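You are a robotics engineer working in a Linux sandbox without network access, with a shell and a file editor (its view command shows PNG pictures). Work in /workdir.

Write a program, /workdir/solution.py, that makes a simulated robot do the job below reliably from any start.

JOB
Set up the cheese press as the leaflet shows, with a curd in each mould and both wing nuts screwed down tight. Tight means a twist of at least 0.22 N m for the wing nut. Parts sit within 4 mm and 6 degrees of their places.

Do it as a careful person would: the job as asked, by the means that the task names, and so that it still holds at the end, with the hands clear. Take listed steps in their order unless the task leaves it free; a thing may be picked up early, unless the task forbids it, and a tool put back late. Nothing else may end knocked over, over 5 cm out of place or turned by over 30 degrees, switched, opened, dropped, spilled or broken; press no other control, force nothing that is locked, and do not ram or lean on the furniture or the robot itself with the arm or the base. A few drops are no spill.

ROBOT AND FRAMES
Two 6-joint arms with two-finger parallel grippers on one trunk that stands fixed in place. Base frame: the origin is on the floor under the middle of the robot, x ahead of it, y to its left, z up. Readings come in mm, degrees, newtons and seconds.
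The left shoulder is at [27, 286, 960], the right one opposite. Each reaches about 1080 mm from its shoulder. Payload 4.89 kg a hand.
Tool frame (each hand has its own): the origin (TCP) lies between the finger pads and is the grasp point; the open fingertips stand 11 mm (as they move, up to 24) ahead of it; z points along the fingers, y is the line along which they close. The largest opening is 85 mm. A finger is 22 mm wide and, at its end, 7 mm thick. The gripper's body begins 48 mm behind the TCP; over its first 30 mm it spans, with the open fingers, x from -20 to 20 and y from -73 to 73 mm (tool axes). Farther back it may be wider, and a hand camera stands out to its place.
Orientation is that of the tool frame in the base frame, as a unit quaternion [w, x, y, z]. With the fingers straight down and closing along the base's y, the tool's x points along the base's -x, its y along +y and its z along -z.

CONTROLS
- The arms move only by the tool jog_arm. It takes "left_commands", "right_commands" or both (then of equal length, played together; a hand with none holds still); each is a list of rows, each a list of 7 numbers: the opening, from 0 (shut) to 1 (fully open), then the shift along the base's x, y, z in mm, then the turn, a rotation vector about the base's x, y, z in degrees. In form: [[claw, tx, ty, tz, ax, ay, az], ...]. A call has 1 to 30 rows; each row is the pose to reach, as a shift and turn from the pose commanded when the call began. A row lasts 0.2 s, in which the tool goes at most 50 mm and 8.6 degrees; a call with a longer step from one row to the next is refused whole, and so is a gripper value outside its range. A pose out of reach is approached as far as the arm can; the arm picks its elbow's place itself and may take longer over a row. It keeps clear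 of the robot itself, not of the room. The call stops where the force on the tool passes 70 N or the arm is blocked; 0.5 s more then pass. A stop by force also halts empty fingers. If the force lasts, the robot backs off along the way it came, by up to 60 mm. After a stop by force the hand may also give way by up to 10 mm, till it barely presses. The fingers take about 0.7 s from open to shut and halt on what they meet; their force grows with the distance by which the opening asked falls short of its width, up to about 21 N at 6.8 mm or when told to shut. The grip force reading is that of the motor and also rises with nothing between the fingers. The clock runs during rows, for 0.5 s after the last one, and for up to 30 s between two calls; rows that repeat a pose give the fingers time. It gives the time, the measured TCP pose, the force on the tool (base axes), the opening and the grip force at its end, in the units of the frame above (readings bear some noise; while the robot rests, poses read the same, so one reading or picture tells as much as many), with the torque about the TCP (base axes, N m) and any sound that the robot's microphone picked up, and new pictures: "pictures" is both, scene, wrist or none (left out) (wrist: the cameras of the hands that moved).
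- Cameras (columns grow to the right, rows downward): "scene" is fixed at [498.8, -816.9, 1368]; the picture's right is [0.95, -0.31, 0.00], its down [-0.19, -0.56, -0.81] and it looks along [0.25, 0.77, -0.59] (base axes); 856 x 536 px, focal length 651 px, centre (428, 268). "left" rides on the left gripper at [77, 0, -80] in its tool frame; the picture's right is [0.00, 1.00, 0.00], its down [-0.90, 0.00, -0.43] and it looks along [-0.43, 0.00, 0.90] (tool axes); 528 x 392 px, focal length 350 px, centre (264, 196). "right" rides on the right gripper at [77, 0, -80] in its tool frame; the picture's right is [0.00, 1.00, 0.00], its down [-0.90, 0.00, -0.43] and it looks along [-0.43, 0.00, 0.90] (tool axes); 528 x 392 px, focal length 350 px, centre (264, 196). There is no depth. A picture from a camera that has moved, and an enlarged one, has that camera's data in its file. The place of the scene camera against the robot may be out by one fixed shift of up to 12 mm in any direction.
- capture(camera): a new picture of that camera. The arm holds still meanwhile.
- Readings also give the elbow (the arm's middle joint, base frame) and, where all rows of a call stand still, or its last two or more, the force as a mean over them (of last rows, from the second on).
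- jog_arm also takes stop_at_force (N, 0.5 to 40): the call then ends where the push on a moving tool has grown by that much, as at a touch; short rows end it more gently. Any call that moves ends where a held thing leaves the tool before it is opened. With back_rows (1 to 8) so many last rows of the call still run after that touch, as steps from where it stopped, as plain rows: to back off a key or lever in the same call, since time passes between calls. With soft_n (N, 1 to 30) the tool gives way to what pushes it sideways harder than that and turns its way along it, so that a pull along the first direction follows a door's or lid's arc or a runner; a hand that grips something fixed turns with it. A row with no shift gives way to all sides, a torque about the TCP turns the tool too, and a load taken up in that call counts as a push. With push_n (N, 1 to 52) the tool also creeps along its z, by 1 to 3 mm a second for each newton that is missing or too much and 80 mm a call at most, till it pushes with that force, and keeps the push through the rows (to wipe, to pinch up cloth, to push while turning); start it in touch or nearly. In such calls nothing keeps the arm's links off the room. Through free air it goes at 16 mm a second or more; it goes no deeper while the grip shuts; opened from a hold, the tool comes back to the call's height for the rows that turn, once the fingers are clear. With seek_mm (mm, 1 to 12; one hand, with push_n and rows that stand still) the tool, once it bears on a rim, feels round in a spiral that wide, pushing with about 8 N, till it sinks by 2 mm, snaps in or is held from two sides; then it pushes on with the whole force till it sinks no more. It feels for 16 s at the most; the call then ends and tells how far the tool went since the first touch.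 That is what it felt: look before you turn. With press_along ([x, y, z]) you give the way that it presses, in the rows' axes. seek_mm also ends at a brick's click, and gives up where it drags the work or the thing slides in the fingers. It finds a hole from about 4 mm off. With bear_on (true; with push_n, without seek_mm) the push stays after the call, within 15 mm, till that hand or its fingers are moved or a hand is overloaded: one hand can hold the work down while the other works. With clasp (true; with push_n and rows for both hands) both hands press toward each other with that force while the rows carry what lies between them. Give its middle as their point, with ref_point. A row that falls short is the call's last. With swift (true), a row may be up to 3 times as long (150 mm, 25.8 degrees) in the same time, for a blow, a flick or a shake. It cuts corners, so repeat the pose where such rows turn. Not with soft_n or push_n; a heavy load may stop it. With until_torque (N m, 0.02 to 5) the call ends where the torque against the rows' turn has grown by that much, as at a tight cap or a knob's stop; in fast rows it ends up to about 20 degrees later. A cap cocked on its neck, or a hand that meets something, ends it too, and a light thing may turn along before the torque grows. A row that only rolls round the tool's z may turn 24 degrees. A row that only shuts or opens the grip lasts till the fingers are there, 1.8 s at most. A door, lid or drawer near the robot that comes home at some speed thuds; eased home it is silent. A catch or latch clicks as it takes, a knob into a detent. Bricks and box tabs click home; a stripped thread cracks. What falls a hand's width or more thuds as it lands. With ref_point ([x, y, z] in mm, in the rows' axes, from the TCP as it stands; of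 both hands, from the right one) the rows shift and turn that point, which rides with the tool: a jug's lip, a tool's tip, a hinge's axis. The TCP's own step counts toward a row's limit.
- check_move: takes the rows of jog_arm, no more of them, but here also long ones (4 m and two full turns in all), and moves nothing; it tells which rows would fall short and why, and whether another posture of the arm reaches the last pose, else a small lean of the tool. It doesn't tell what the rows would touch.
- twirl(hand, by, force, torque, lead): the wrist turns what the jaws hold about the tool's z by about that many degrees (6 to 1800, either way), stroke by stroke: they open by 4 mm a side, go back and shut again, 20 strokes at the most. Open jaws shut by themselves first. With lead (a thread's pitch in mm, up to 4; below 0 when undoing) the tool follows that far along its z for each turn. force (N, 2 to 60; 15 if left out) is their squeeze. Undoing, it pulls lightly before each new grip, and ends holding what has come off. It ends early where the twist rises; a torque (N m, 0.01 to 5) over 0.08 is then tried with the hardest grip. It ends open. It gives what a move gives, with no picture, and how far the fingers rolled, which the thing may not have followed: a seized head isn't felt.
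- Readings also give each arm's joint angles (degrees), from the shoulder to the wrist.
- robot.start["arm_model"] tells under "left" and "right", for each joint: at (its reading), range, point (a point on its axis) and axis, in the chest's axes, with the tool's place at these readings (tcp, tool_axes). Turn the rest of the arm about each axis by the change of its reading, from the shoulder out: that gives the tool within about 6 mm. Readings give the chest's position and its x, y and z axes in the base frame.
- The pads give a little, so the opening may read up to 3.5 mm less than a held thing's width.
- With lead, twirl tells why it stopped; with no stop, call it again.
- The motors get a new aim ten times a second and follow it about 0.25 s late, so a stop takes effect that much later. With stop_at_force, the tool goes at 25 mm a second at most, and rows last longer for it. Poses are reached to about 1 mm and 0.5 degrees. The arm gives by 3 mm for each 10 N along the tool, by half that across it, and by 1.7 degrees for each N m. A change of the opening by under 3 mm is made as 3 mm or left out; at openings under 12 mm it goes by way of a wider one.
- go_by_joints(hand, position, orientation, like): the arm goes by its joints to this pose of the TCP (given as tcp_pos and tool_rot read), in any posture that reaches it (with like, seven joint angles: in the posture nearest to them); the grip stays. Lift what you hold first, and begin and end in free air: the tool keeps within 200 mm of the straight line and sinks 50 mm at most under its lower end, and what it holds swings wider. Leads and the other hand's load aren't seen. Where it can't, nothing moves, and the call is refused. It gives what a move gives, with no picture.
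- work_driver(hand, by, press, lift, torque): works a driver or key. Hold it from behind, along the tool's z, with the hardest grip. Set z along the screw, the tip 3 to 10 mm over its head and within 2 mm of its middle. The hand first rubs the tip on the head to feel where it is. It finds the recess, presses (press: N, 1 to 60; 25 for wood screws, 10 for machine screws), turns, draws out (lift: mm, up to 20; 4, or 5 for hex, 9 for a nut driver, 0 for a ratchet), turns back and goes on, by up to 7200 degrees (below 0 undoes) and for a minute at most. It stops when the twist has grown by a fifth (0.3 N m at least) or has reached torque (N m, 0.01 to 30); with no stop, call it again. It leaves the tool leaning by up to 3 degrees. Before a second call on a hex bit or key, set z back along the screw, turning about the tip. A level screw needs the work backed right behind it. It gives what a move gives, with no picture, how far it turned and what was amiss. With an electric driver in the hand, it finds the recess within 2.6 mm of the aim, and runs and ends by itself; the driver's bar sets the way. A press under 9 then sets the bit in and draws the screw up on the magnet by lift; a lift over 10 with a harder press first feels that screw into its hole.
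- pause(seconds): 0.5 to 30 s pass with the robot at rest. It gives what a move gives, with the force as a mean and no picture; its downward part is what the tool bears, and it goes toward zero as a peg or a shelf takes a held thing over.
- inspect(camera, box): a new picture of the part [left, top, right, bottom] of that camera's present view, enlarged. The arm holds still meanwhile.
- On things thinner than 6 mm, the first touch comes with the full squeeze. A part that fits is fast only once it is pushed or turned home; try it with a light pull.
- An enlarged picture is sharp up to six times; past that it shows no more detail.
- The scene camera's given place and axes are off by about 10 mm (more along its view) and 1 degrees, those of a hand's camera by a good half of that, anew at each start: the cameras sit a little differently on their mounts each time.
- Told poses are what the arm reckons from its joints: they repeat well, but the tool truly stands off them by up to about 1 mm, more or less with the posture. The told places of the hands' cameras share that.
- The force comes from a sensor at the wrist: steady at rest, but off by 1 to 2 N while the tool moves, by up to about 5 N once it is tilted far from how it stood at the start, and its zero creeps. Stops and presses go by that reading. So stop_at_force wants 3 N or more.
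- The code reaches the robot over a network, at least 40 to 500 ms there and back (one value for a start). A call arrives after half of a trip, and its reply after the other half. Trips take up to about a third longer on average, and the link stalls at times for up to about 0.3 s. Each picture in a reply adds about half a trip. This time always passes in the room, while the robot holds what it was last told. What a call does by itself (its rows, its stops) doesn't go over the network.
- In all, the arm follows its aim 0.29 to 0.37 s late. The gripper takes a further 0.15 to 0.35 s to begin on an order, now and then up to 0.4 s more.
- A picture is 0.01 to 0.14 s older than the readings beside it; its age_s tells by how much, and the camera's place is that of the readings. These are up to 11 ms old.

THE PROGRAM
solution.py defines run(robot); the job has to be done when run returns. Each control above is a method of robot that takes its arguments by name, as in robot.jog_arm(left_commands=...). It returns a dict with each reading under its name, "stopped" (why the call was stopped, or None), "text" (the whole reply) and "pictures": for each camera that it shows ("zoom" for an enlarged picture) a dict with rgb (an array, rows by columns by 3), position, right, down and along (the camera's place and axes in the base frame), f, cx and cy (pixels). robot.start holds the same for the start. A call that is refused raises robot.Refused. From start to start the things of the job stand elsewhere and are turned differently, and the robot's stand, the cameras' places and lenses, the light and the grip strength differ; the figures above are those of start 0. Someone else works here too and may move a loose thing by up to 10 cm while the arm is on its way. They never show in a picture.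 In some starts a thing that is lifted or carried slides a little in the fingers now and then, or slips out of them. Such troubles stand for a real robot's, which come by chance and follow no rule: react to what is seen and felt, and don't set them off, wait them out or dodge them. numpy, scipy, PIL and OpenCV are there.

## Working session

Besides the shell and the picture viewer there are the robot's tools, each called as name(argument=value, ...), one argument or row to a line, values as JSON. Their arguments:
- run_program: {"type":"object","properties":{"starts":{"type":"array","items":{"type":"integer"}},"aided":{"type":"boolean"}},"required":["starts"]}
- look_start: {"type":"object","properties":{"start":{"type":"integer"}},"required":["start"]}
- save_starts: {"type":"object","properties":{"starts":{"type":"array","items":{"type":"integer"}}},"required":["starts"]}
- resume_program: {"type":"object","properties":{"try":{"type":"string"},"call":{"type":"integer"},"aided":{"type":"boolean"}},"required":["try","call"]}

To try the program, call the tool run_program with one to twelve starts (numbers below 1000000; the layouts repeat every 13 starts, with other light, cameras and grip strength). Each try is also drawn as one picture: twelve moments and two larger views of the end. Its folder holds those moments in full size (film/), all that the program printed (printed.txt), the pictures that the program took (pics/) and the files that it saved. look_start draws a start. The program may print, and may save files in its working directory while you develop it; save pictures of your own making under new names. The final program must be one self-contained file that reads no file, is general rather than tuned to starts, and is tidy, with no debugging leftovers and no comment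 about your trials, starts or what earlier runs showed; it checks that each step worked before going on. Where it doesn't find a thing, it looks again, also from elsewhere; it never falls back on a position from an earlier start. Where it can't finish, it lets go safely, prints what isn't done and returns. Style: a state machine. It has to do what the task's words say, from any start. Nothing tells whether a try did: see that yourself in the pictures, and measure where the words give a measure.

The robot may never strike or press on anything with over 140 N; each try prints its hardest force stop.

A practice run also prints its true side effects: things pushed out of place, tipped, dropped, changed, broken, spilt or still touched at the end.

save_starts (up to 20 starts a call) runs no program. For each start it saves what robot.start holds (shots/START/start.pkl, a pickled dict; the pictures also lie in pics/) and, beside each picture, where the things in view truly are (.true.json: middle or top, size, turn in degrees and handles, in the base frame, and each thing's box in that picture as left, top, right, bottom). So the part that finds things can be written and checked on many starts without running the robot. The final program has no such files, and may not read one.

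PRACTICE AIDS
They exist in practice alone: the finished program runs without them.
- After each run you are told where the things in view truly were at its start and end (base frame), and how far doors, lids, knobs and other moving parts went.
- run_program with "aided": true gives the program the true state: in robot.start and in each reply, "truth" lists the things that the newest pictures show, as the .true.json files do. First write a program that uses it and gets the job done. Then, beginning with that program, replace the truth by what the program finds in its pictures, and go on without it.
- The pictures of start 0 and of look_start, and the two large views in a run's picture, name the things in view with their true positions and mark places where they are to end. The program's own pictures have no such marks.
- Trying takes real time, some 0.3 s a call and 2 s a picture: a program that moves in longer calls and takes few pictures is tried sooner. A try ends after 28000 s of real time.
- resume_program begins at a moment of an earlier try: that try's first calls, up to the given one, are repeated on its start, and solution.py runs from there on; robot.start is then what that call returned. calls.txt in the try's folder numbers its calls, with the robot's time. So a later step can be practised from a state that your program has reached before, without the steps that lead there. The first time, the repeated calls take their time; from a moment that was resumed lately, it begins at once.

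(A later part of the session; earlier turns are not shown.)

```bash
cd /workdir/runs/029_start48; awk -F'[[ ]' '$2>=400 && $2<=680' log.txt | grep -v 'roll ' | cut -c1-190 | grep -v 'pin#' | head -190
```

```text
[403 890s]    fit#145 red bar 0.84/0.85 moved [-0.1 -0.3  0.1] 0.7 tilt 0.7 z 1.6 ERR [-0.1  0.2 -1.4] tilt 0
[403 890s] TAKE red bar [693.9 184.2 746.6]
[403 890s]    grasp left lean 0 cost 1.5 [681.8 163.5 766.6] 26.0 40.0 0 release lean 0 [710.1 -85.2 927.1]
[405 894s]    fit#147 red bar 0.86/0.89 moved [0.3 0.2 0.3] 0.1 tilt 0.0 z 1.8 ERR [ 0.1  0.4 -1.1] tilt 0
[405 894s]    fit#148 red bar 0.84/0.85 moved [0.1 0.1 0. ] 0.0 tilt 0.0 z 1.6 ERR [-0.1  0.3 -1.4] tilt 0
[406 898s]    feel left None [-0.1  0.5 -0.6]
[407 899s]    fingers 0 26.1 N 21.8 Tz -0.02 [ 0.1  0.7 -0.5]
[408 901s] CARRY red bar [693.9 184.3 746.6]
[409 901s]    held#149 red bar 0.86 [ 0.  -0.  -0.4] [-0.   0.8 -0.1] | 0.86 [ 0.1  0.  -1.5] [-0.   0.4 -0.2] ERR [ 0.2  0.5 -1.4] tilt 0
[411 910s] FIT_IN red bar [694.2 184.5 771.6]
[412 910s]    fit#150 base 0.48/0.80 moved [ 1.7  1.3 -0. ] 0.0 tilt 0.0 z 0.0 ERR [ 0.   1.  -2.9] tilt 0
[413 910s]    held#151 red bar 0.84 [-0.1  0.   0.1] [ 0.   0.5 -0.1] | 0.85 [-0.3  0.   0.1] [ 0.   0.3 -0.1] ERR [-0.6  0.  -1.8] tilt 1
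[413 910s]    post#152 0.81 58 [ 0.1 -0.8  0. ] [0.5 0.3]
[416 918s]    feel left 4.9 [0.3 0.2 0.6]
[417 919s]    fingers 40 40.0 N 0.0 Tz -0.03 [ 0.5  0.3 -0.6]
[418 921s] CHECK_FITTED red bar [ 712.1 -108.8  907.1]
[419 921s]    fit#153 red bar 0.85/0.87 moved [-0.1  0.1  0. ] 0.1 tilt 0.0 z 162.0 ERR [-1.   0.3 -2.9] tilt 0
[419 921s] CHECK_AGAIN red bar [ 712.1 -108.8  907.1]
[424 932s]    fit#154 red bar 0.78/0.79 moved [-0.5  1.  -2.7] 0.2 tilt 0.2 z 159.3 ERR [-1.4  1.1 -5.6] tilt 0
[424 932s]    fit#156 base 0.72/0.75 moved [-1.5 -1.5 -0. ] 0.1 tilt 0.0 z -0.0 ERR [-1.5 -0.5 -2.9] tilt 0
[424 932s] LOCATE wing nut [ 759.5 -290.6  747.3]
[428 942s]    fit#157 wing nut 0.76/0.77 moved [-0.3 -0.1 -1.1] 2.1 tilt 89.7 z 7.1 ERR [-0.8 -0.7 -4.8] tilt 90
[428 942s] TAKE wing nut [ 759.2 -290.7  746.2]
[428 942s]    grasp right lean 0 cost 4.3 [ 762.1 -300.7  768.6] 24.0 38.0 3 release lean 2 [ 869.9 -148.5  771.5]
[428 942s]    grasp right lean 35 cost 6.5 [ 774.5 -288.4  764.7] 42.5 56.5 wing tips release lean 53 [ 682.5 -414.2  765.4]
[428 942s] TIP_OVER wing nut [ 759.2 -290.7  746.2]
[430 948s]    fit#159 wing nut 0.76/0.79 moved [-1.6  0.   0.8] 0.6 tilt 90.0 z 7.9 ERR [-2.3 -0.7 -4. ] tilt 90
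[430 948s]    fit#160 wing nut 0.68/0.69 moved [-0.2  0.2 -0.5] 0.5 tilt 89.2 z 6.5 ERR [-0.9 -0.5 -5.2] tilt 90
[432 953s]    feel left None [ 0.7 -0.4  0. ]
[433 955s]    feel left 2.3 [ 0.4 -0.4 -1.1]
[434 957s] LOOK_NEARBY wing nut [ 764.1 -291.1  746.9]
[441 973s]    search wing nut 1 T 5s [('0.77', [763.0, -293.0, 744.0], 120)]
[441 973s] LOCATE wing nut [ 750.4 -349.   747.5]
[445 984s]    fit#161 wing nut 0.81/0.83 moved [ 0.1  0.2 -2.3] 1.0 tilt 89.0 z 5.9 ERR [-1.4  0.2 -5.8] tilt 90
[445 984s] TAKE wing nut [ 750.6 -348.8  745.2]
[445 984s]    grasp right lean 19 cost 4.2 [ 750.4 -352.8  767.8] 24.0 38.0 2 release lean 22 [ 676.  -365.3  771.6]
[445 984s]    grasp right lean 35 cost 5.5 [ 765.9 -350.1  764.7] 42.5 56.5 wing tips release lean 53 [ 682.5 -384.2  765.4]
[445 984s] TIP_OVER wing nut [ 750.6 -348.8  745.2]
[447 990s]    fit#163 wing nut 0.77/0.80 moved [-1.  -0.   1.4] 1.3 tilt 89.9 z 7.5 ERR [-2.4  0.2 -4.4] tilt 90
[447 990s]    fit#164 wing nut 0.76/0.77 moved [-0.1  0.1  0.4] 1.1 tilt 89.9 z 6.5 ERR [-1.5  0.3 -5.4] tilt 90
[449 995s]    feel left None [ 1.1 -0.6 -0.3]
[450 997s]    feel left 3.1 [ 0.9 -0.5 -1.4]
[451 999s] LOOK_NEARBY wing nut [ 755.1 -350.4  746.9]
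[458 1015s]    search wing nut 1 T 1s [('0.76', [754.0, -352.0, 744.0], 120)]
[458 1015s] LOCATE wing nut [ 762.6 -293.1  744.1]
[462 1024s]    fit#165 wing nut 0.77/0.78 moved [ 0.1 -0.1  0. ] 0.3 tilt 119.9 z 11.0 ERR [-1.3 -0.1 -5.9] tilt 120
[462 1024s] TAKE wing nut [ 762.7 -293.1  744.1]
[462 1024s]    grasp right lean 35 cost 10.4 [ 773.  -290.2  764.7] 42.5 56.5 wing tips release lean 53 [ 683.5 -416.7  765.6]
[464 1030s]    fit#167 wing nut 0.74/0.76 moved [-3.2 -0.8  2.2] 0.5 tilt 120.3 z 13.3 ERR [-4.5 -0.9 -3.7] tilt 120
[464 1030s] LOCATE wing nut [ 759.5 -293.9  746.3]
[468 1039s]    fit#168 wing nut 0.75/0.76 moved [ 2.9  0.8 -2.1] 0.9 tilt 121.1 z 11.3 ERR [-1.6 -0.1 -5.7] tilt 120
[468 1039s] TAKE wing nut [ 762.4 -293.1  744.3]
[468 1039s]    grasp right lean 0 cost 4.2 [ 767.4 -291.6  762.4] 42.5 56.5 wing tips release lean 31 [ 680.8 -395.4  766.6]
[470 1046s]    fit#170 wing nut 0.75/0.77 moved [-1.6 -0.4  1.6] 0.6 tilt 120.9 z 12.9 ERR [-3.3 -0.5 -4.1] tilt 120
[470 1046s]    fit#171 wing nut 0.69/0.70 moved [-0.   0.  -0.1] 0.4 tilt 121.2 z 11.3 ERR [-1.7 -0.1 -5.8] tilt 120
[471 1050s]    feel left None [ 0.3 -0.4 -0.1]
[472 1052s]    feel left 4.8 [0.7 0.1 0.2]
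[474 1055s]    fingers 0 42.0 N 21.9 Tz 0.00 [ 0.3  0.1 -0.1]
[474 1055s] STAND_UP wing nut [ 762.3 -293.1  744.2]
[477 1066s]    fingers 56 56.3 N 0.1 Tz -0.04 [0.5 0.  0.8]
[478 1068s] CHECK_SET_DOWN wing nut [ 676.9 -398.3  749.4]
[480 1070s]    fit#172 wing nut 0.29/0.31 moved [-0.7  0.  -0. ] 2.0 tilt 90.9 z 9.4 ERR [ 3.2  2.7 -1.7] tilt 120
[480 1070s] ** The wing nut is not where it was.
[480 1070s] LOOK_NEARBY wing nut [ 677.  -398.3  748.4]
[486 1082s]    search wing nut 1 T 2s [('0.64', [672.0, -400.0, 744.0], 120)]
[486 1082s] LOCATE wing nut [ 754.4 -352.1  744.2]
[490 1090s]    fit#173 wing nut 0.76/0.80 moved [-0.2 -0.   0.7] 1.7 tilt 120.6 z 11.9 ERR [-1.8 -0.2 -5.1] tilt 120
[490 1090s] TAKE wing nut [ 754.2 -352.2  744.9]
[490 1090s]    grasp right lean 0 cost 3.2 [ 759.4 -352.   762.4] 42.5 56.5 wing tips release lean 31 [ 709.2 -311.4  766.1]
[492 1095s]    fit#175 wing nut 0.75/0.77 moved [-2.   0.1  1. ] 0.6 tilt 120.9 z 13.0 ERR [-3.8 -0.1 -4. ] tilt 120
[492 1095s]    fit#176 wing nut 0.66/0.68 moved [-0.2  0.1 -0.5] 1.1 tilt 121.5 z 11.6 ERR [-2.1 -0.1 -5.6] tilt 120
[493 1099s]    feel left None [ 0.3 -0.1  0.1]
[494 1100s]    feel left 5.2 [ 0.3 -0.3  0.4]
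[496 1104s]    fingers 0 42.0 N 21.4 Tz -0.01 [ 0.6 -0.6 -0.6]
[496 1104s] STAND_UP wing nut [ 753.9 -352.1  744.4]
[498 1111s]    fingers 56 56.3 N 0.1 Tz -0.05 [ 0.6 -1.3 -0.2]
[499 1113s] CHECK_SET_DOWN wing nut [ 706.4 -307.3  749.4]
[501 1116s]    fit#177 wing nut 0.56/0.79 moved [-0.9 -4.   0. ] 19.3 tilt 90.2 z 9.4 ERR [ 0.5 -1.3 -2.6] tilt 90
[501 1116s] LOCATE wing nut [ 705.5 -311.3  748.4]
[505 1122s]    fit#178 wing nut 0.72/0.83 moved [-0.9  0.9 -2.3] 0.5 tilt 90.0 z 7.1 ERR [-0.4 -0.4 -4.9] tilt 90
[505 1122s] TAKE wing nut [ 704.6 -310.4  746.1]
[505 1122s]    grasp right lean 1 cost 4.4 [ 712.9 -303.4  768.3] 24.0 38.0 6 release lean 2 [ 704.8 -298.5  771.5]
[505 1122s]    grasp right lean 5 cost 1.2 [ 698.6 -300.   763.2] 42.5 56.5 wing tips release lean 25 [ 708.5 -307.5  766.1]
[507 1128s]    fit#180 wing nut 0.89/0.92 moved [-1.7 -1.   1.1] 0.9 tilt 89.2 z 8.0 ERR [-2.  -1.4 -3.8] tilt 90
[507 1128s]    fit#181 wing nut 0.65/0.71 moved [-0.1  0.1 -0.1] 0.5 tilt 89.5 z 6.9 ERR [-0.4 -0.3 -5. ] tilt 90
[508 1132s]    feel left None [ 0.4 -0.2  0.2]
[509 1133s]    fingers 0 23.5 N 21.6 Tz -0.01 [ 0.7 -0.4  0.3]
[510 1135s] CARRY wing nut [ 704.6 -310.3  746. ]
[511 1135s]    held#182 wing nut 0.38 [-0.   0.8 -0.3] [-1.5  1.4  0.6] SLID 0.89 [-1.2  0.6 -3.4] [-1.4 -0.2  0.6] ERR [-2.4 -1.1 -3.5] tilt 89
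[511 1135s] SET_ASIDE wing nut [ 702.6 -311.1  772.5]
[513 1140s]    held#183 wing nut 0.84 [0. 0. 0.] [-0.3 -0.3  0. ] | 0.84 [ 0.4  0.1 -0.5] [-0.5  0.7  0.5] ERR [-0.9 -2.2 -4.4] tilt 90
[514 1143s]    feel left 8.0 [ 0.2 -0.3 -0.8]
[515 1144s]    fingers 38 38.3 N 0.0 Tz 0.00 [ 0.3 -0.4 -0.5]
[516 1146s] CHECK_SET_DOWN wing nut [ 706.7 -307.8  749. ]
[518 1148s]    fit#184 wing nut 0.86/0.88 moved [-0.4 -2.2 -0.4] 3.1 tilt 88.6 z 9.2 ERR [-0.7 -1.1 -2.5] tilt 90
[518 1148s] LOCATE wing nut [ 706.3 -310.1  748.5]
[522 1153s]    fit#185 wing nut 0.68/0.72 moved [-0.4  1.3 -2.3] 2.5 tilt 90.8 z 7.4 ERR [-1.   0.2 -4.7] tilt 90
[522 1153s] TAKE wing nut [ 706.  -308.7  746.3]
[522 1153s]    grasp right lean 1 cost 4.4 [ 704.3 -298.9  768.9] 24.0 38.0 6 release lean 2 [ 704.8 -298.5  771.5]
[522 1153s]    grasp right lean 25 cost 3.3 [ 693.3 -308.1  764.9] 42.5 56.5 wing tips release lean 63 [ 718.  -321.4  762.6]
[522 1153s] TIP_OVER wing nut [ 706.  -308.7  746.3]
[524 1160s]    fit#187 wing nut 0.68/0.72 moved [-1.5 -0.3  0.7] 3.0 tilt 89.0 z 7.7 ERR [-2.6 -0.  -4. ] tilt 90
[524 1160s]    fit#188 wing nut 0.59/0.62 moved [ 0.  -0.1 -0.4] 0.9 tilt 90.7 z 7.0 ERR [-1.   0.2 -5.1] tilt 90
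[526 1165s]    feel left None [ 0.4 -0.3  0.4]
[527 1168s]    feel left 2.8 [ 0.4 -0.1  0.1]
[528 1170s] LOOK_NEARBY wing nut [ 701.2 -307.2  746.9]
[535 1185s]    search wing nut 1 T 2s [('0.78', [702.0, -306.0, 744.0], 119)]
[535 1185s] LOCATE wing nut [ 702.  -305.9  744.3]
[539 1194s]    fit#189 wing nut 0.78/0.80 moved [ 0.2  0.1 -0.5] 1.1 tilt 119.8 z 10.7 ERR [-0.8  0.2 -6.2] tilt 120
[539 1194s] TAKE wing nut [ 702.2 -305.8  743.8]
[539 1194s]    grasp right lean 30 cost 8.6 [ 693.6 -306.8  764.9] 42.5 56.5 wing tips release lean 58 [ 719.8 -323.9  763.5]
[541 1199s]    fit#191 wing nut 0.74/0.82 moved [-0.6 -0.1  2. ] 1.2 tilt 119.2 z 12.5 ERR [-1.4  0.1 -4.2] tilt 120
[541 1199s]    fit#192 wing nut 0.66/0.68 moved [-0.2  0.1  1.5] 3.4 tilt 117.4 z 11.8 ERR [-1.1  0.3 -4.7] tilt 120
[542 1203s]    feel left None [ 0.6 -0.2 -1.5]
[543 1204s]    feel left 4.8 [ 0.7 -0.4 -1.1]
[545 1208s]    fingers 0 42.0 N 22.1 Tz 0.08 [ 0.5 -0.5 -1.5]
[545 1208s] STAND_UP wing nut [ 701.9 -305.7  745.3]
[547 1216s]    fingers 56 56.8 N 0.1 Tz -0.09 [ 0.6 -1.6 -0.7]
[548 1218s] CHECK_SET_DOWN wing nut [ 706.9 -308.2  757.1]
[550 1221s]    fit#193 wing nut 0.66/0.76 moved [ 2.9 -4.  -0. ] 1.2 tilt 0.0 z -0.0 ERR [-2.3  0.9 -3.1] tilt 0
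[550 1221s] LOCATE wing nut [ 714.7 -318.1  750.9]
[554 1227s]    fit#194 wing nut 0.64/0.73 moved [ 1.2 -0.4 -3.2] 0.5 tilt 0.2 z -3.2 ERR [-1.1  0.5 -6.3] tilt 0
[554 1227s] TAKE wing nut [ 715.9 -318.5  747.7]
[554 1227s]    grasp right lean 0 cost 0.3 [ 715.9 -318.5  766.2] 42.0 56.0 0 release lean 0 [709.2 -19.5 951.4]
[556 1231s]    fit#196 wing nut 0.58/0.69 moved [ 0.6 -1.2 -0. ] 0.6 tilt 0.0 z -3.3 ERR [-0.6 -0.7 -6.3] tilt 0
[556 1231s]    fit#197 wing nut 0.54/0.61 moved [ 0.1 -0.  -0.2] 0.0 tilt 0.0 z -3.4 ERR [-1.   0.5 -6.5] tilt 0
[557 1235s]    feel left None [ 0.3 -0.3 -0.4]
[558 1238s]    fingers 0 41.5 N 21.9 Tz 0.01 [ 0.3 -0.4 -0.4]
[559 1240s] CARRY wing nut [ 716.  -318.5  747.5]
[560 1240s]    held#198 wing nut 0.23 [ 0.1 -0.2  0.1] [-1.5 -1.9  0.7] SLID 0.76 [-1.6  0.1 -3.5] [ 0.2 -1.   0.3] ERR [ 0.5 -1.4 -5.1] tilt 1
[562 1249s] FIT_IN wing nut [ 717.5 -319.4  773.9]
[563 1249s]    fit#199 base 0.62/0.79 moved [-1.  -0.6  0. ] 0.0 tilt 0.0 z -0.0 ERR [-2.5 -1.1 -2.9] tilt 0
[564 1249s]    held#200 wing nut 0.74 [-0.   0.  -0.2] [0.1 2.2 0.4] | 0.71 [-0.5  0.   0.4] [0.2 2.3 0.3] ERR [-2.  -0.8 -5.2] tilt 1
[564 1249s]    post#201 0.92 37 [-0.3 -0.3 -0. ] [0.6 0.4]
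[566 1253s]    feel left 14.8 [ 0.2 -0.3  0.9]
[566 1253s] ** The wing nut stuck 11.8 mm over its seat.
[569 1256s]    fit#202 base 0.55/0.76 moved [ 0.  0. -0.] 0.1 tilt 0.0 z -0.0 ERR [-2.5 -1.1 -2.9] tilt 0
[570 1256s]    held#203 wing nut 0.75 [-0.  -0.1 -0.2] [ 0.2  2.1 -0. ] | 0.67 [-1.  -0.   1.2] [0.4 2.3 0.1] ERR [-2.6 -0.9 -5.1] tilt 2
[570 1256s]    post#204 0.85 35 [-0. -0. -0.] [0.8 0.5]
[572 1261s]    feel left 12.6 [ 0.2 -0.3 -0.9]
[572 1261s] ** The wing nut stuck 9.6 mm over its seat.
[575 1264s]    fit#205 base 0.57/0.80 moved [-0.7 -0.1  0. ] 0.4 tilt 0.0 z -0.0 ERR [-2.2 -1.1 -2.9] tilt 0
[576 1264s]    held#206 wing nut 0.77 [-0.  -0.1 -0.2] [0.9 0.7 0.1] | 0.64 [-1.5 -0.1  2. ] [1.1 1.6 0.3] ERR [-2.5 -1.2 -4.9] tilt 2
[576 1264s]    post#207 0.95 42 [-0.5 -0.5 -0.1] [0.4 0.3]
[578 1268s]    feel left 14.7 [ 0.2 -0.7  0.4]
[578 1268s] ** The wing nut stuck 11.7 mm over its seat.
[581 1271s]    fit#208 base 0.58/0.76 moved [ 0.1 -0.2 -0. ] 0.1 tilt 0.0 z -0.0 ERR [-2.1 -1.3 -2.9] tilt 0
[582 1271s]    held#209 wing nut 0.75 [-0.  -0.  -0.3] [0.1 1.8 0.3] | 0.70 [-0.5  0.   0.4] [0.1 2.1 0.2] ERR [-2.5 -0.6 -4.8] tilt 1
[582 1271s]    post#210 0.86 27 [ 0.1 -0.1 -0. ] [0.8 0.6]
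[584 1275s]    feel left 14.0 [ 0.5 -0.2 -0.9]
[584 1275s] ** The wing nut stuck 11.0 mm over its seat.
[587 1278s]    fit#211 base 0.61/0.79 moved [-0.7  0.2  0. ] 0.3 tilt 0.0 z 0.0 ERR [-1.8 -1.  -2.9] tilt 0
[588 1278s]    held#212 wing nut 0.79 [-0.  -0.1 -1.1] [ 0.7 -2.5  0.1] | 0.54 [-3.7  0.   4.6] [-0.5  0.2 -0.3] ERR [-2.5 -0.9 -4.8] tilt 6
[588 1278s]    post#213 0.94 41 [-0.6 -0.4 -0.1] [0.5 0.3]
[590 1280s]    fit#214 base 0.55/0.74 moved [-0.3  0.  -0. ] 0.0 tilt 0.0 z -0.0 ERR [-2.  -1.  -2.9] tilt 0
[591 1280s]    held#215 wing nut 0.80 [ 0.  -0.1 -1.3] [ 0.6 -2.5  0.3] | 0.83 [ 0.4 -0.1 -1.9] [ 0.7 -2.8  0.2] ERR [-2.4 -1.2 -3.9] tilt 2
[591 1280s]    post#216 0.85 29 [ 0.1 -0.1 -0. ] [0.8 0.6]
[593 1284s]    feel left 15.6 [ 0.8 -0.2  0.9]
[593 1284s] ** The wing nut stuck 12.6 mm over its seat.
[596 1287s]    fit#217 base 0.60/0.76 moved [ 0.  -0.1 -0. ] 0.1 tilt 0.0 z -0.0 ERR [-2.  -1.1 -2.9] tilt 0
[597 1287s]    held#218 wing nut 0.79 [ 0.  -0.  -1.3] [ 0.3 -2.6  0.1] | 0.82 [ 0.4 -0.1 -2. ] [ 0.4 -2.7  0.2] ERR [-2.9 -1.  -3.9] tilt 1
[597 1287s]    post#219 0.89 26 [ 0.1 -0.1 -0. ] [0.8 0.6]
[599 1292s]    feel left None [-0.5 -0.3  4.1]
[600 1294s]    fingers 56 56.3 N 0.1 Tz -0.02 [ 0.2 -0.3 -0.1]
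[601 1296s] CHECK_FITTED wing nut [708.  -18.9 933. ]
[602 1296s]    fit#220 wing nut 0.55/0.75 moved [-3.2 -2.3  0. ] 0.4 tilt 0.1 z 182.0 ERR [-3.2 -2.2 -2. ] tilt 0
[602 1296s] LOCATE wing nut [ 672.2 -400.4  744.1]
[606 1305s]    fit#221 wing nut 0.67/0.82 moved [-0.1 -0.2  0.4] 0.8 tilt 120.4 z 11.4 ERR [-0.9  0.4 -5.5] tilt 120
[606 1305s] TAKE wing nut [ 672.1 -400.6  744.5]
[606 1305s]    grasp right lean 35 cost 8.1 [ 662.7 -405.8  764.7] 42.5 56.5 wing tips release lean 53 [ 693.8 -388.   765.4]
[608 1312s]    fit#223 wing nut 0.79/0.87 moved [-0.7 -0.3  1.3] 1.2 tilt 119.3 z 12.6 ERR [-1.6  0.1 -4.2] tilt 120
[608 1312s]    fit#224 wing nut 0.64/0.74 moved [-0.3 -0.1  1. ] 0.8 tilt 119.5 z 12.3 ERR [-1.2  0.3 -4.5] tilt 120
[609 1316s]    feel left None [ 0.5 -1.1 -2. ]
[610 1318s]    feel left 4.9 [ 0.8 -1.3 -1.3]
[612 1321s]    fingers 0 42.0 N 21.9 Tz 0.12 [ 1.  -0.7 -2.3]
[612 1321s] STAND_UP wing nut [ 671.8 -400.7  745.5]
[614 1328s]    fingers 56 56.8 N 0.0 Tz -0.01 [0.8 0.7 0.5]
[616 1331s] CHECK_SET_DOWN wing nut [ 677.  -397.4  757.1]
[618 1334s]    fit#225 wing nut 0.69/0.77 moved [ 3.6  2.6 -0. ] 2.2 tilt 0.0 z -0.0 ERR [-2.8  0.1 -3.1] tilt 0
[618 1334s] LOCATE wing nut [ 687.2 -390.9  750.9]
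[622 1341s]    fit#226 wing nut 0.70/0.77 moved [ 1.3 -0.4 -2.8] 0.4 tilt 0.2 z -2.9 ERR [-1.5 -0.3 -5.9] tilt 0
[622 1341s] TAKE wing nut [ 688.5 -391.3  748.1]
[622 1341s]    grasp right lean 0 cost 0.3 [ 688.5 -391.3  766.5] 42.0 56.0 0 release lean 0 [ 710.2 -200.1  951.4]
[624 1346s]    fit#228 wing nut 0.65/0.71 moved [-0.8 -0.2  0. ] 0.5 tilt 0.0 z -2.9 ERR [-2.3 -0.5 -5.9] tilt 0
[624 1346s]    fit#229 wing nut 0.63/0.69 moved [-0.  -0.1 -0.2] 0.1 tilt 0.0 z -3.1 ERR [-1.5 -0.4 -6.1] tilt 0
[625 1350s]    feel left None [ 0.8 -0.3 -0.1]
[626 1352s]    fingers 0 41.5 N 22.0 Tz -0.01 [ 0.5 -0.2  2.2]
[627 1354s] CARRY wing nut [ 688.5 -391.4  747.9]
[628 1354s]    held#230 wing nut 0.24 [0.1 0.1 0.2] [-0.1 -1.5 -0.4] SLID 0.79 [-1.6  0.1 -3.5] [-0.7 -0.4  0.1] ERR [-2.8 -1.3 -3.8] tilt 0
[629 1360s] FIT_IN wing nut [ 687.2 -392.3  774.2]
```

```bash
cd /workdir/runs/029_start48; awk -F'[[ ]' '$2>=630 && $2<=830' log.txt | cut -c1-200 | grep -v 'pin#' | head -150
```

```text
[630 1360s]    fit#231 base 0.38/0.73 moved [-0.1  1.7  0. ] 0.4 tilt 0.0 z -0.0 ERR [-2.1  0.5 -2.9] tilt 0
[631 1360s]    held#232 wing nut 0.79 [ 0.   0.1 -0. ] [ 0.5 -0.2  0.5] | 0.80 [ 0.1  0.1 -0.2] [ 0.7 -0.5  0.6] ERR [-1.7  1.3 -4.3] tilt 1
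[631 1360s]    post#233 0.75 34 [1.1 1.2 0. ] [0.7 0.6]
[633 1364s]    feel left 13.4 [ 0.5  0.  -1. ]
[633 1364s] ** The wing nut stuck 10.4 mm over its seat.
[636 1367s]    fit#234 base 0.37/0.72 moved [-0.   1.7  0. ] 0.4 tilt 0.0 z -0.0 ERR [-2.1  0.6 -2.9] tilt 0
[637 1367s]    held#235 wing nut 0.80 [ 0.   0.1 -0.2] [ 0.3 -1.2  0.4] | 0.79 [-0.1  0.1 -0. ] [ 0.6 -1.2  0.6] ERR [-1.9  1.4 -4. ] tilt 1
[637 1367s]    post#236 0.75 34 [1.1 1.2 0. ] [0.7 0.7]
[639 1372s]    feel left 3.1 [ 0.4  0.  -0.1]
[640 1374s]    fingers 56 56.3 N 0.0 Tz -0.01 [ 0.5  0.  -0.3]
[641 1375s] CHECK_FITTED wing nut [ 712.3 -199.8  933. ]
[642 1375s]    fit#237 wing nut 0.59/0.78 moved [-3.3  2.5 -0.1] 0.3 tilt 0.1 z 181.9 ERR [-3.1  2.7 -2.2] tilt 0
[642 1375s] HOLD_BASE  
[642 1375s]    pressing (array([ 636.1, -111.4,  797.1]), array([ 0.8, -0. , -0.6]), array([-0., -1., -0.])) 0.2 s
[645 1385s]    fit#238 base 0.68/0.73 moved [3.8 1.2 0. ] 0.0 tilt 0.0 z 0.0 ERR [ 1.8  1.1 -2.9] tilt 0
[647 1390s]    feel left 13.9 [-4.8 -0.2  0.7]
[648 1393s] CHOOSE_NUT  
[648 1393s] REACH_NUT wing nut [704.8 -21.2 933. ]
[650 1398s]    fit#239 wing nut 0.62/0.76 moved [ 3.  -1.7 -0.1] 0.3 tilt 0.0 z 181.9 ERR [-0.2 -2.9 -2.1] tilt 0
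[652 1402s]    feel left None [ 0.4 -0.4 -0.4]
[654 1408s]    roll 205 did 205.4 z 949.3 T 0.03 0.02 0.00 [1.8 0.8 0.3] w 22.9
[657 1412s]    fit#240 wing nut 0.62/0.78 moved [ 0.2 -1.   0. ] 4.5 tilt 0.0 z 181.3 ERR [-0.  -3.9 -1.7] tilt 0
[660 1420s]    roll 205 did 204.9 z 948.6 T 0.07 0.09 0.01 [ 1.  -0.5 -0.8] w 22.3
[663 1424s]    fit#241 wing nut 0.61/0.77 moved [-0.1 -0.   0. ] 1.9 tilt 0.0 z 180.7 ERR [-0.1 -3.9 -2.3] tilt 0
[666 1432s]    roll 205 did 204.9 z 948.5 T 0.03 0.08 0.02 [-1.8  0.  -1. ] w 22.9
[669 1436s]    fit#242 wing nut 0.64/0.81 moved [-0.5 -0.1  0. ] 3.7 tilt 0.0 z 180.1 ERR [-0.6 -4.  -2. ] tilt 0
[672 1444s]    roll 205 did 204.9 z 948.4 T 0.03 0.07 0.02 [-0.3 -0.3 -0.2] w 22.3
[675 1448s]    fit#243 wing nut 0.63/0.80 moved [-0.  0.  0.] 4.3 tilt 0.0 z 179.4 ERR [-0.6 -4.  -1.6] tilt 0
[678 1455s]    roll 205 did 205.4 z 947.6 T 0.08 0.07 0.02 [-0.4  0.1  1.1] w 23.2
[681 1459s]    fit#244 wing nut 0.64/0.79 moved [-0.1 -0.  -0. ] 0.2 tilt 0.0 z 178.8 ERR [-0.7 -4.  -2.2] tilt 0
[683 1465s]    roll 205 did 205.0 z 946.6 T -0.01 0.07 0.03 [ 1.   0.  -0.8] w 22.9
[686 1469s]    fit#245 wing nut 0.63/0.79 moved [-0.1 -0.  -0. ] 0.7 tilt 0.0 z 178.2 ERR [-0.7 -4.  -1.9] tilt 0
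[689 1476s]    roll 205 did 205.2 z 946.2 T 0.03 -0.01 0.01 [ 1.6  0.4 -0.6] w 22.0
[692 1480s]    fit#246 wing nut 0.59/0.74 moved [-0.1 -0.  -0. ] 1.4 tilt 0.0 z 177.5 ERR [-0.8 -4.1 -2.5] tilt 0
[695 1487s]    roll 205 did 205.1 z 944.9 T -0.02 0.02 0.02 [ 1.4  0.3 -1. ] w 22.9
[698 1491s]    fit#247 wing nut 0.59/0.75 moved [-0.1 -0.  -0. ] 3.6 tilt 0.0 z 176.9 ERR [-0.9 -4.1 -2.1] tilt 0
[701 1498s]    roll 205 did 205.1 z 945.1 T 0.04 0.02 0.02 [ 1.9  0.  -0.7] w 22.9
[704 1502s]    fit#248 wing nut 0.61/0.77 moved [-0.3 -0.5  0. ] 2.2 tilt 0.0 z 176.3 ERR [-1.2 -4.6 -1.8] tilt 0
[707 1510s]    roll 205 did 205.2 z 943.2 T 0.09 -0.01 0.01 [ 1.   1.9 -1.1] w 22.3
[710 1514s]    fit#249 wing nut 0.58/0.74 moved [-0.  0.  0.] 4.1 tilt 0.0 z 175.7 ERR [-1.2 -3.6 -2.4] tilt 0
[713 1521s]    roll 205 did 204.9 z 943.7 T 0.09 0.03 0.02 [ 1.8 -0.3 -0.7] w 22.9
[716 1525s]    fit#250 wing nut 0.62/0.78 moved [-0.6  0.1  0. ] 1.0 tilt 0.0 z 175.0 ERR [-1.8 -3.4 -2. ] tilt 0
[719 1533s]    roll 205 did 204.9 z 942.8 T 0.04 0.01 0.01 [ 2.   0.3 -0.5] w 22.0
[721 1536s] CHOOSE_NUT wing nut [706.2 -24.4 925.4]
[721 1536s] REACH_NUT wing nut [ 708.9 -197.3  932.8]
[723 1542s]    fit#251 wing nut 0.66/0.81 moved [-0.2 -4.4 -0. ] 0.4 tilt 0.0 z 181.8 ERR [-3.3 -0.7 -2.2] tilt 0
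[725 1546s]    feel left None [ 0.8 -0.7  0. ]
[727 1551s]    roll 179 did 178.8 z 949.8 T 0.07 0.03 0.02 [ 2.6 -0.7 -0.6] w 22.3
[730 1555s]    fit#252 wing nut 0.57/0.71 moved [ 1. -1. -0.] 3.8 tilt 0.0 z 181.3 ERR [-2.3 -1.8 -2.7] tilt 0
[733 1562s]    roll 201 did 201.0 z 948.8 T 0.04 0.04 0.00 [ 2.1 -0.6 -0.5] w 22.9
[736 1566s]    fit#253 wing nut 0.66/0.81 moved [-0.5 -0.7  0. ] 0.6 tilt 0.0 z 180.7 ERR [-2.8 -2.5 -2.3] tilt 0
[739 1574s]    roll 204 did 204.3 z 948.2 T 0.03 0.02 0.02 [ 2.2 -0.2 -0.7] w 22.0
[742 1578s]    fit#254 wing nut 0.62/0.80 moved [ 0. -0.  0.] 3.1 tilt 0.0 z 180.1 ERR [-2.8 -2.5 -3. ] tilt 0
[745 1585s]    roll 202 did 202.0 z 947.5 T 0.01 0.09 0.00 [ 2.2 -0.7 -1. ] w 22.3
[748 1590s]    fit#255 wing nut 0.61/0.78 moved [-0.  0.  0.] 1.9 tilt 0.0 z 179.4 ERR [-2.8 -2.5 -2.6] tilt 0
[751 1597s]    roll 203 did 202.4 z 947.5 T 0.02 0.01 0.00 [ 1.5  0.5 -1.1] w 22.9
[754 1601s]    fit#256 wing nut 0.67/0.82 moved [ 0. -0.  0.] 0.7 tilt 0.0 z 178.8 ERR [-2.7 -2.5 -2.2] tilt 0
[757 1608s]    roll 205 did 205.1 z 946.6 T 0.03 0.01 -0.01 [ 1.8  0.3 -0.6] w 22.0
[760 1612s]    fit#257 wing nut 0.64/0.80 moved [-0.  0. -0.] 2.6 tilt 0.0 z 178.2 ERR [-2.8 -2.5 -2.8] tilt 0
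[763 1620s]    roll 202 did 201.9 z 945.1 T 0.00 0.04 0.01 [ 2.2 -0.4  0.3] w 22.3
[766 1624s]    fit#258 wing nut 0.58/0.77 moved [-0.  0. -0.] 2.4 tilt 0.0 z 177.6 ERR [-2.8 -2.5 -2.4] tilt 0
[769 1631s]    roll 203 did 203.0 z 944.9 T 0.04 0.01 0.01 [ 1.9 -0.5 -0.7] w 22.3
[772 1636s]    fit#259 wing nut 0.62/0.81 moved [ 0. -0.  0.] 3.1 tilt 0.0 z 177.0 ERR [-2.8 -2.5 -2.1] tilt 0
[775 1643s]    roll 202 did 201.8 z 945.1 T -0.03 0.02 0.01 [ 1.9  0.1 -0.7] w 22.0
[778 1647s]    fit#260 wing nut 0.63/0.80 moved [-0.3 -0.3  0. ] 1.5 tilt 0.0 z 176.4 ERR [-3.1 -2.8 -2.7] tilt 0
[781 1654s]    roll 203 did 202.9 z 943.5 T -0.01 0.06 0.01 [ 1.5 -0.8 -0.8] w 22.3
[784 1658s]    fit#261 wing nut 0.58/0.77 moved [ 0. -0.  0.] 3.4 tilt 0.0 z 175.7 ERR [-3.1 -2.8 -2.3] tilt 0
[787 1667s]    roll 202 did 201.9 z 943.3 T 0.13 0.05 0.06 [ 2.7  1.7 -0.2] w 23.2
[790 1671s]    fit#262 wing nut 0.60/0.79 moved [-0.  0.  0.] 0.1 tilt 0.0 z 175.1 ERR [-2.1 -2.8 -2.9] tilt 0
[793 1676s]    stop: stopped in row 5 (right hand): the torque grew by the amount asked; the commanded pose is  [1.3, 1.7, -0.4] w 22.3 
[793 1676s]    roll 205 did 55.3 z 943.4 T 0.02 0.02 -0.02 [ 1.3  1.7 -0.4] w 22.3
[796 1678s]    fit#263 wing nut 0.66/0.79 moved [-1.   1.1  0. ] 7.3 tilt 0.0 z 175.0 ERR [-3.2 -1.7 -2. ] tilt 0
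[799 1689s]    roll 120 did 119.9 z 943.4 T 0.15 -0.02 0.13 [ 2.4  6.6 -0.2] w 24.1
[802 1694s]    fit#264 wing nut 0.42/0.52 moved [ 1. -1.  0.] 0.3 tilt 0.0 z 174.7 ERR [-1.1 -1.7 -2.3] tilt 0
[802 1694s] DOUBT_NUT wing nut [ 707.8 -202.7  925.7]
[805 1699s] CHECK_AGAIN wing nut [ 707.8 -202.7  925.7]
[810 1714s]    fit#265 wing nut 0.57/0.71 moved [-3.1  0.7 -3.5] 0.5 tilt 0.5 z 171.2 ERR [-1.2 -0.1 -5.8] tilt 0
[810 1714s] ** The wing nut does not sit right.
[810 1714s] LOCATE wing nut [ 704.9 -202.3  921.5]
[814 1721s]    fit#267 wing nut 0.54/0.75 moved [ 0.2  0.  -0.1] 0.7 tilt 0.7 z 170.4 ERR [-0.9 -0.3 -6.6] tilt 0
[814 1721s] TAKE wing nut [ 705.1 -202.3  921.4]
[814 1721s]    grasp right lean 0 cost 0.1 [ 705.1 -202.3  939.9] 42.0 56.0 0 release lean 0 [ 710.2 -200.1  951.4]
[816 1726s]    fit#269 wing nut 0.48/0.72 moved [-0.2 -0.4  0.1] 0.2 tilt 0.0 z 170.5 ERR [-1.1 -0.6 -6.5] tilt 0
[816 1726s]    fit#270 wing nut 0.50/0.71 moved [-0.  -0.1 -0.2] 0.1 tilt 0.0 z 170.3 ERR [-0.9 -0.3 -6.7] tilt 0
[817 1730s]    feel left None [ 0.8 -0.6  0.2]
[819 1734s] CARRY wing nut [ 705.1 -202.3  921.3]
[820 1734s]    held#271 wing nut 0.33 [-0.2 -0.4 -1.4] [-0.2  0.7  2.6] SLID 0.75 [-0.  -0.3 -4.2] [4.5 2.2 0.2] ERR [-3.5 -2.  -2.3] tilt 7
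[821 1740s]    stop: stopped in row 20 (right hand): the held thing left the tool; the commanded pose is now th [1.0, -0.1, 0.5] w 30.4 
[821 1740s] ** Trouble: the right hand did not arrive (stopped in row 20 (right hand): the held thing left the tool; the commanded pose is now the measured one)
[821 1740s] RECOVER wing nut [ 702.5 -204.   947.7]
[823 1743s] CHECK_FITTED wing nut [ 710.2 -200.1  933. ]
[824 1743s]    fit#272 wing nut 0.00/0.09 moved [-0.2 -0.1  0. ] 0.2 tilt 0.2 z 182.0 ERR [-32.   12.8   5. ] tilt 0
[824 1743s] CHECK_AGAIN wing nut [ 710.2 -200.1  933. ]
[828 1749s]    fit#273 wing nut 0.00/0.05 moved [ 0.7 -0.1  0.1] 2.5 tilt 0.3 z 182.1 ERR [-31.1  12.8   5.1] tilt 0
[828 1749s] ** The wing nut is not where it was.
[828 1749s] LOOK_NEARBY wing nut [ 710.2 -200.1  933. ]
```

```bash
cd /workdir; cat dev/d_view.py
```

```text
# ---------------------------------------------------------------- pictures and edge fitting

MOUNT = pose(turn(-25.44 * Y) @ turn(90 * Z), (77, 0, -80))


# Bounds on ln(red / green), ln(green / blue) and brightness, after the colour cast is taken out.
COLOURS = {
    "blue": ((-0.5, -0.12), (-0.5, -0.08), (25, 220)),
    "wood": ((0.06, 0.48), (0.17, 0.68), (45, 300)),
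    "pale wood": ((-0.08, 0.23), (0.14, 0.5), (90, 300)),
    "white": ((-0.08, 0.07), (-0.08, 0.15), (90, 300)),
    "cream": ((-0.05, 0.12), (0.05, 0.5), (80, 300)),
    "red": ((0.55, 3.0), (-0.3, 0.4), (25, 220)),
    "brass": ((-0.05, 0.6), (0.55, 4.0), (25, 300)),
    "steel": ((-0.12, 0.14), (-0.13, 0.14), (0, 170)),
}


class Camera:
    """Corrections to a camera's told pose and focal length (per cent), and the gains that undo its colour cast."""

    def __init__(self):
        self.fix, self.stretch, self.gain = np.eye(4), 0.0, np.ones(3)

    def balance(self, views):
        """Sets the gains so that the blue board and the wooden table get their usual hues."""
        pixels = np.vstack([view.rgb[::4, ::4].reshape(-1, 3) for view in views]).astype(float)
        red, blue = pixels[:, 0], pixels[:, 2]
        board, table = pixels[(blue > 1.25 * red) & (blue > 50)], pixels[(red > 1.5 * blue) & (red > 150)]
        if min(len(board), len(table)) > 100:
            gain = np.sqrt((64, 88, 120) / np.median(board, 0) * (205, 160, 100) / np.median(table, 0))
            self.gain = gain / gain.mean()


def sample(image, pixels):
    return cv2.remap(image, np.ascontiguousarray(pixels, np.float32), None, cv2.INTER_LINEAR)


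class View:
    """One picture, with the tool pose and opening at which a hand camera took it."""

    def __init__(self, picture, camera, opening=None):
        self.rgb, self.camera = picture["rgb"], camera
        self.told_f, self.centre = picture["f"], np.array([picture["cx"], picture["cy"]]) - 0.5
        axes = np.array([picture["right"], picture["down"], picture["along"]], float).T
        self.told = pose(Rotation.from_matrix(axes).as_matrix(), picture["position"])
        self.tool = self.told @ inverse(MOUNT)
        self.size = np.array(self.rgb.shape[1::-1])
        self.gripper = [] if opening is None else [solid.moved(self.tool) for solid in finger_solids(opening)]
        self.cache = {}

    @property
    def place(self):
        return self.told @ self.camera.fix

    @property
    def f(self):
        return self.told_f * (1 + self.camera.stretch / 100)

    @property
    def eye(self):
        return self.place[:3, 3]

    def project(self, points):
        """Pixels and depths of points in the base frame."""
        place = self.place
        local = (points - place[:3, 3]) @ place[:3, :3]
        depth = np.maximum(local[..., 2], 1.0)
        return self.centre + self.f * local[..., :2] / depth[..., None], depth

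    def sweep(self, points, shifts):
        """Pixels of every point under every shift."""
        place = self.place
        points, shifts = np.float32((points - place[:3, 3]) @ place[:3, :3]), np.float32(shifts @ place[:3, :3])
        x, y, depth = (points[:, k] + shifts[:, k, None] for k in range(3))
        scale = np.float32(self.f) / np.maximum(depth, 1)
        return cv2.merge([x * scale + np.float32(self.centre[0]), y * scale + np.float32(self.centre[1])])

    def inside(self, pixels, border=2):
        return np.all((pixels >= border) & (pixels <= self.size - 1 - border), axis=-1)

    def blurred(self, sigma):
        sigma = 0.7 * 1.6 ** max(0, round(np.log(sigma / 0.7) / np.log(1.6)))
        if sigma not in self.cache:
            self.cache[sigma] = cv2.GaussianBlur(self.rgb.astype(np.float32), (0, 0), sigma)
        return self.cache[sigma]

    def free(self):
        """A picture that is 1 where the gripper is not in the way."""
        if "free" not in self.cache:
            spots = np.stack(np.meshgrid(*(np.arange(1.5, n, 4) for n in self.size)), -1)
            rays = np.dstack([(spots - self.centre) / self.f, np.ones(spots.shape[:2])]).reshape(-1, 3)
            covered = hidden(apply(self.place, 200 * rays), self.eye, self.gripper, 2.0).reshape(spots.shape[:2])
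            self.cache["free"] = cv2.resize(1 - covered.astype(np.float32), tuple(self.size))
        return self.cache["free"]

    def tint(self, colour):
        """A picture of how well each pixel has that colour, from 0 to 1."""
        if colour not in self.cache:
            red, green, blue = np.moveaxis(self.blurred(0.7) * self.camera.gain.astype(np.float32) + 8, 2, 0)
            values = np.log(red / green), np.log(green / blue), (red + green + blue) / 3
            self.cache[colour] = np.prod([np.clip(0.5 + np.minimum(v - low, high - v) / soft, 0, 1) for v, (low, high), soft
                                          in zip(values, COLOURS[colour], (0.05, 0.06, 30))], axis=0)
        return self.cache[colour]

    def grain(self, blur):
        """A smaller picture of which way the edges run within blur pixels (as a doubled angle), and its scale."""
        level = max(0, round(np.log(blur / 1.6) / np.log(1.5)))
        if ("grain", level) not in self.cache:
            scale = 1.5 ** -int(level)
            small = cv2.resize(self.blurred(0.7), None, fx=scale, fy=scale, interpolation=cv2.INTER_AREA)
            across, down = (cv2.Sobel(np.log(small + 30), -1, k, 1 - k, scale=1 / 8) for k in (1, 0))
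            xx, yy, xy = ((a * b).sum(2) for a, b in ((across, across), (down, down), (across, down)))
            field = np.dstack([xx - yy, 2 * xy]) / (xx + yy + 0.07 ** 2)[..., None]
            self.cache["grain", level] = 1.3 * cv2.GaussianBlur(field, (0, 0), 1.3), scale
        return self.cache["grain", level]

    def edge_match(self, shape, place, shifts, blur, fingers=True):
        """For each shift of a shape: how many of its edge points lie on edges, and how many are in sight."""
        points, tangents = shape.outline(apply(inverse(place), self.eye))
        every = 1 + len(points) // 60
        points, tangents = apply(place, points[::every]), tangents[::every] @ place[:3, :3].T
        pixels, depth = self.project(points)
        x, y = unit(self.project(points + tangents)[0] - pixels).T
        field, scale = self.grain(blur * self.f / depth.mean())
        pixels = self.sweep(points, shifts)
        seen = sample(self.free(), pixels) if fingers else self.inside(pixels)
        field = sample(field, (pixels + 0.5) * scale - 0.5)
        return np.array([(field[..., 0] * seen) @ (y * y - x * x) - (field[..., 1] * seen) @ (2 * x * y), seen.sum(1)]) / len(x)

    def colour_match(self, shape, colour, place, shifts, blockers=()):
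        """For each shift of a shape: how much of its skin has the colour, and how much is in sight."""
        eye = apply(inverse(place), self.eye)
        points = apply(place, shape.skin[np.sum(shape.skin_facing * unit(eye - shape.skin), 1) > 0.25])
        points = points[~hidden(points, self.eye, blockers, 1.0)]
        if not len(points):
            return np.zeros((2, len(shifts)))
        pixels = self.sweep(points, shifts)
        seen = sample(self.free(), pixels)
        return np.array([np.sum(sample(self.tint(colour), pixels) * seen, 1), np.sum(seen, 1)])

    def outline(self, shape, place, blockers=(), fingers=True):
        """The edge points of a shape that this picture can show: points, pixels, normals and depths."""
        points, tangents = shape.outline(apply(inverse(place), self.eye))
        points, tangents = apply(place, points), tangents @ place[:3, :3].T
        pixels, depth = self.project(points)
        along = self.project(points + 0.5 * tangents)[0] - pixels
        keep = self.inside(pixels, 3) & (np.linalg.norm(along, axis=1) * depth / self.f > 0.1)
        keep[keep] = ~hidden(points[keep], self.eye, blockers, 1.0)
        if fingers:
            keep[keep] = ~hidden(points[keep], self.eye, self.gripper, 1.0)
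        return points[keep], pixels[keep], unit(along[keep, ::-1] * (1, -1)), depth[keep]

    def nearest_edges(self, pixels, normals, reach):
        """Offset (pixels) and strength (0 to 1) of the best edge within reach along each normal."""
        step = reach / 6
        offsets = np.arange(-8, 9) * step
        spots = pixels[:, None] + offsets[:, None] * normals[:, None]
        image, aside = self.blurred(0.9 * step), max(1.2, step) * normals[:, None, ::-1] * (1, -1)
        profile = sum(cv2.remap(image, (spots + k * aside).astype(np.float32), None, cv2.INTER_CUBIC,
                                borderMode=cv2.BORDER_REPLICATE) for k in (-1, 0, 1)) / 3
        slope = np.linalg.norm(profile[:, 2:] - profile[:, :-2], axis=2) * max(1.0, 0.8 / step)
        left, middle, right = slope[:, :-2], slope[:, 1:-1], slope[:, 2:]
        strength = np.where((middle >= left) & (middle > right), middle ** 2 / (middle ** 2 + 14.0 ** 2), 0)
        best = np.argmax(strength * middle ** 0.25 * np.exp(-(offsets[2:-2] / reach) ** 2), axis=1)
        pick = np.arange(len(pixels)), best
        bend = np.minimum(left[pick] - 2 * middle[pick] + right[pick], -1e-6)
        return offsets[2:-2][best] + step * np.clip(0.5 * (left[pick] - right[pick]) / bend, -1, 1), strength[pick]

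    def measure(self, shape, place, reach, blockers=(), fingers=True):
        """How far (mm) each edge lies from where it is expected, and how that depends on a shift of its point."""
        points, pixels, normals, depth = self.outline(shape, place, blockers, fingers)
        if len(points) < 4:
            return None
        pixel = np.median(depth) / self.f
        offset, strength = self.nearest_edges(pixels, normals, max(reach / pixel, 1.8))
        slant = -np.sum(normals * (pixels - self.centre), axis=1) / self.f
        gradient = np.c_[normals, slant] @ self.place[:3, :3].T
        return points, gradient, offset * depth / self.f, strength, max(reach, 1.8 * pixel), pixel


def nudge(place, step, about):
    return shifted(turned_about(place, step[3:], about), step[:3])


def motion_rows(points, gradient, about):
    """Change of each edge's offset with a shift and with a turn about a point."""
    return np.c_[gradient, np.radians(np.cross(points - about, gradient))]


def robust_step(rows, offsets, weights, reach, stiffness, pull):
    """Least squares with outliers left out and a prior: stiffness (matrix) times the step wants to be pull."""
    step = np.zeros(rows.shape[1])
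    for width in (1.5, 1.0, 0.7, 0.5):
        w = weights * np.maximum(1 - ((offsets - rows @ step) / (width * reach)) ** 2, 0) ** 2
        information = (rows.T * w) @ rows + stiffness
        step = np.linalg.solve(information, (rows.T * w) @ offsets + pull)
    return step, information


class Fit:
    """A fitted pose, the share of its edges that were found, how many were looked for, and its spread."""

    def __init__(self, place, support=0.0, count=0, spread=np.full(6, np.inf)):
        self.place, self.support, self.count, self.spread = place, support, count, spread


FREE = (20, 20, 20, 20, 20, 20)


def fit(shape, guess, views, slack=FREE, reaches=(3.0, 2.0, 1.2, 0.8), blockers=(), axes=np.eye(3)):
    """Moves a shape until its edges lie on those in the pictures. slack is how far it may stray, along axes."""
    frame = np.kron(np.eye(2), axes)
    stiffness = frame @ np.diag(1 / np.square(np.array(slack, float))) @ frame.T
    place, result = guess, Fit(guess)
    middle = shape.points.mean(0)
    for reach in reaches:
        about = apply(place, middle)
        found = [m for m in (view.measure(shape, place, reach, blockers) for view in views) if m]
        if not found:
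            return Fit(place)
        rows = np.vstack([motion_rows(m[0], m[1], about) for m in found])
        offsets, strength = (np.concatenate([m[k] for m in found]) for k in (2, 3))
        window, pixel = (np.concatenate([np.full(len(m[2]), m[k]) for m in found]) for k in (4, 5))
        strayed = np.r_[about - apply(guess, middle), turn_vector(place[:3, :3] @ guess[:3, :3].T)]
        weights = strength / (0.6 + pixel + 0.3 * reach) ** 2
        step, information = robust_step(rows, offsets, weights, window, stiffness, -stiffness @ strayed)
        place = nudge(place, step, about)
        near = np.exp(-((offsets - rows @ step) / (0.5 + 0.6 * pixel)) ** 2)
        result = Fit(place, float(np.mean(strength * near)), len(offsets), np.sqrt(np.diag(np.linalg.inv(information))))
    return result


def calibrate_on_fingers(camera, views):
    """Finds how the camera is shifted on its mount from where the open fingers show."""
    camera.fix, camera.stretch = np.eye(4), 0.0
    shifts = grid(np.arange(-21, 22, 1.5), np.arange(-21, 22, 1.5), np.arange(-35, 36, 2.5))
    scores = sum(view.edge_match(PADS, view.tool, -shifts @ view.told[:3, :3].T, 0.8, False)[0] for view in views)
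    fits = []
    for _ in range(8):
        shift = shifts[np.argmax(scores)]
        scores[np.linalg.norm(shifts - shift, axis=1) < 4] = 0
        camera.fix = pose(position=shift)
        adjust(views, [], (2.5, 1.5, 1.0))
        found = [view.measure(PADS, view.tool, 0.5, fingers=False) for view in views]
        fits.append(Fit(camera.fix, sum(np.sum(m[3] * np.exp(-(4 * m[2]) ** 2)) for m in found if m)))
    camera.fix = max(fits, key=lambda result: result.support).place


def adjust(views, things, reaches):
    """Fits the cameras and the places of some level things together, on the open fingers and those things."""
    cameras = list(dict.fromkeys(view.camera for view in views))
    slack = np.array([[10, 10, 10, 0.6, 0.6, 0.6, 0.7 if things else 0.001]] * len(cameras)
                     + [[20, 20, 20, 0.02, 0.02, 20, 1]] * len(things))
    for reach in reaches:
        parts = []
        for view in views:
            axes, camera = view.place[:3, :3], cameras.index(view.camera)
            targets = [(view.measure(PADS, view.tool, reach / 2, fingers=False), 3.0, None)]
            targets += [(view.measure(thing.kind.shape, thing.place, reach), 0.3, k) for k, thing in enumerate(things)]
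            for found, weight, k in targets:
                if found:
                    points, gradient, offsets, strength, window, pixel = found
                    rows = np.zeros((len(points), *slack.shape))
                    rows[:, camera, :6] = -motion_rows(points, gradient, view.eye) @ np.kron(np.eye(2), axes)
                    rows[:, camera, 6] = -(gradient @ axes[:, 2]) * ((points - view.eye) @ axes[:, 2]) / 100
                    if k is not None:
                        rows[:, len(cameras) + k, :6] = motion_rows(points, gradient, things[k].place[:3, 3])
                    weights = weight * strength / (0.3 + pixel + 0.3 * reach) ** 2
                    parts.append((rows.reshape(len(points), -1), offsets, weights, np.full(len(points), window)))
        strayed = np.zeros(slack.shape)
        strayed[:len(cameras)] = [(*c.fix[:3, 3], *turn_vector(c.fix[:3, :3]), c.stretch) for c in cameras]
        stiffness = np.diag(slack.ravel() ** -2.0)
        steps = robust_step(*map(np.concatenate, zip(*parts)), stiffness, -stiffness @ strayed.ravel())[0]
        steps = steps.reshape(slack.shape)
        for camera, step in zip(cameras, steps):
            camera.fix, camera.stretch = camera.fix @ pose(turn(step[3:6]), step[:3]), camera.stretch + step[6]
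        for thing, step in zip(things, steps[len(cameras):]):
            thing.place = nudge(thing.place, step[:6], thing.place[:3, 3])
```

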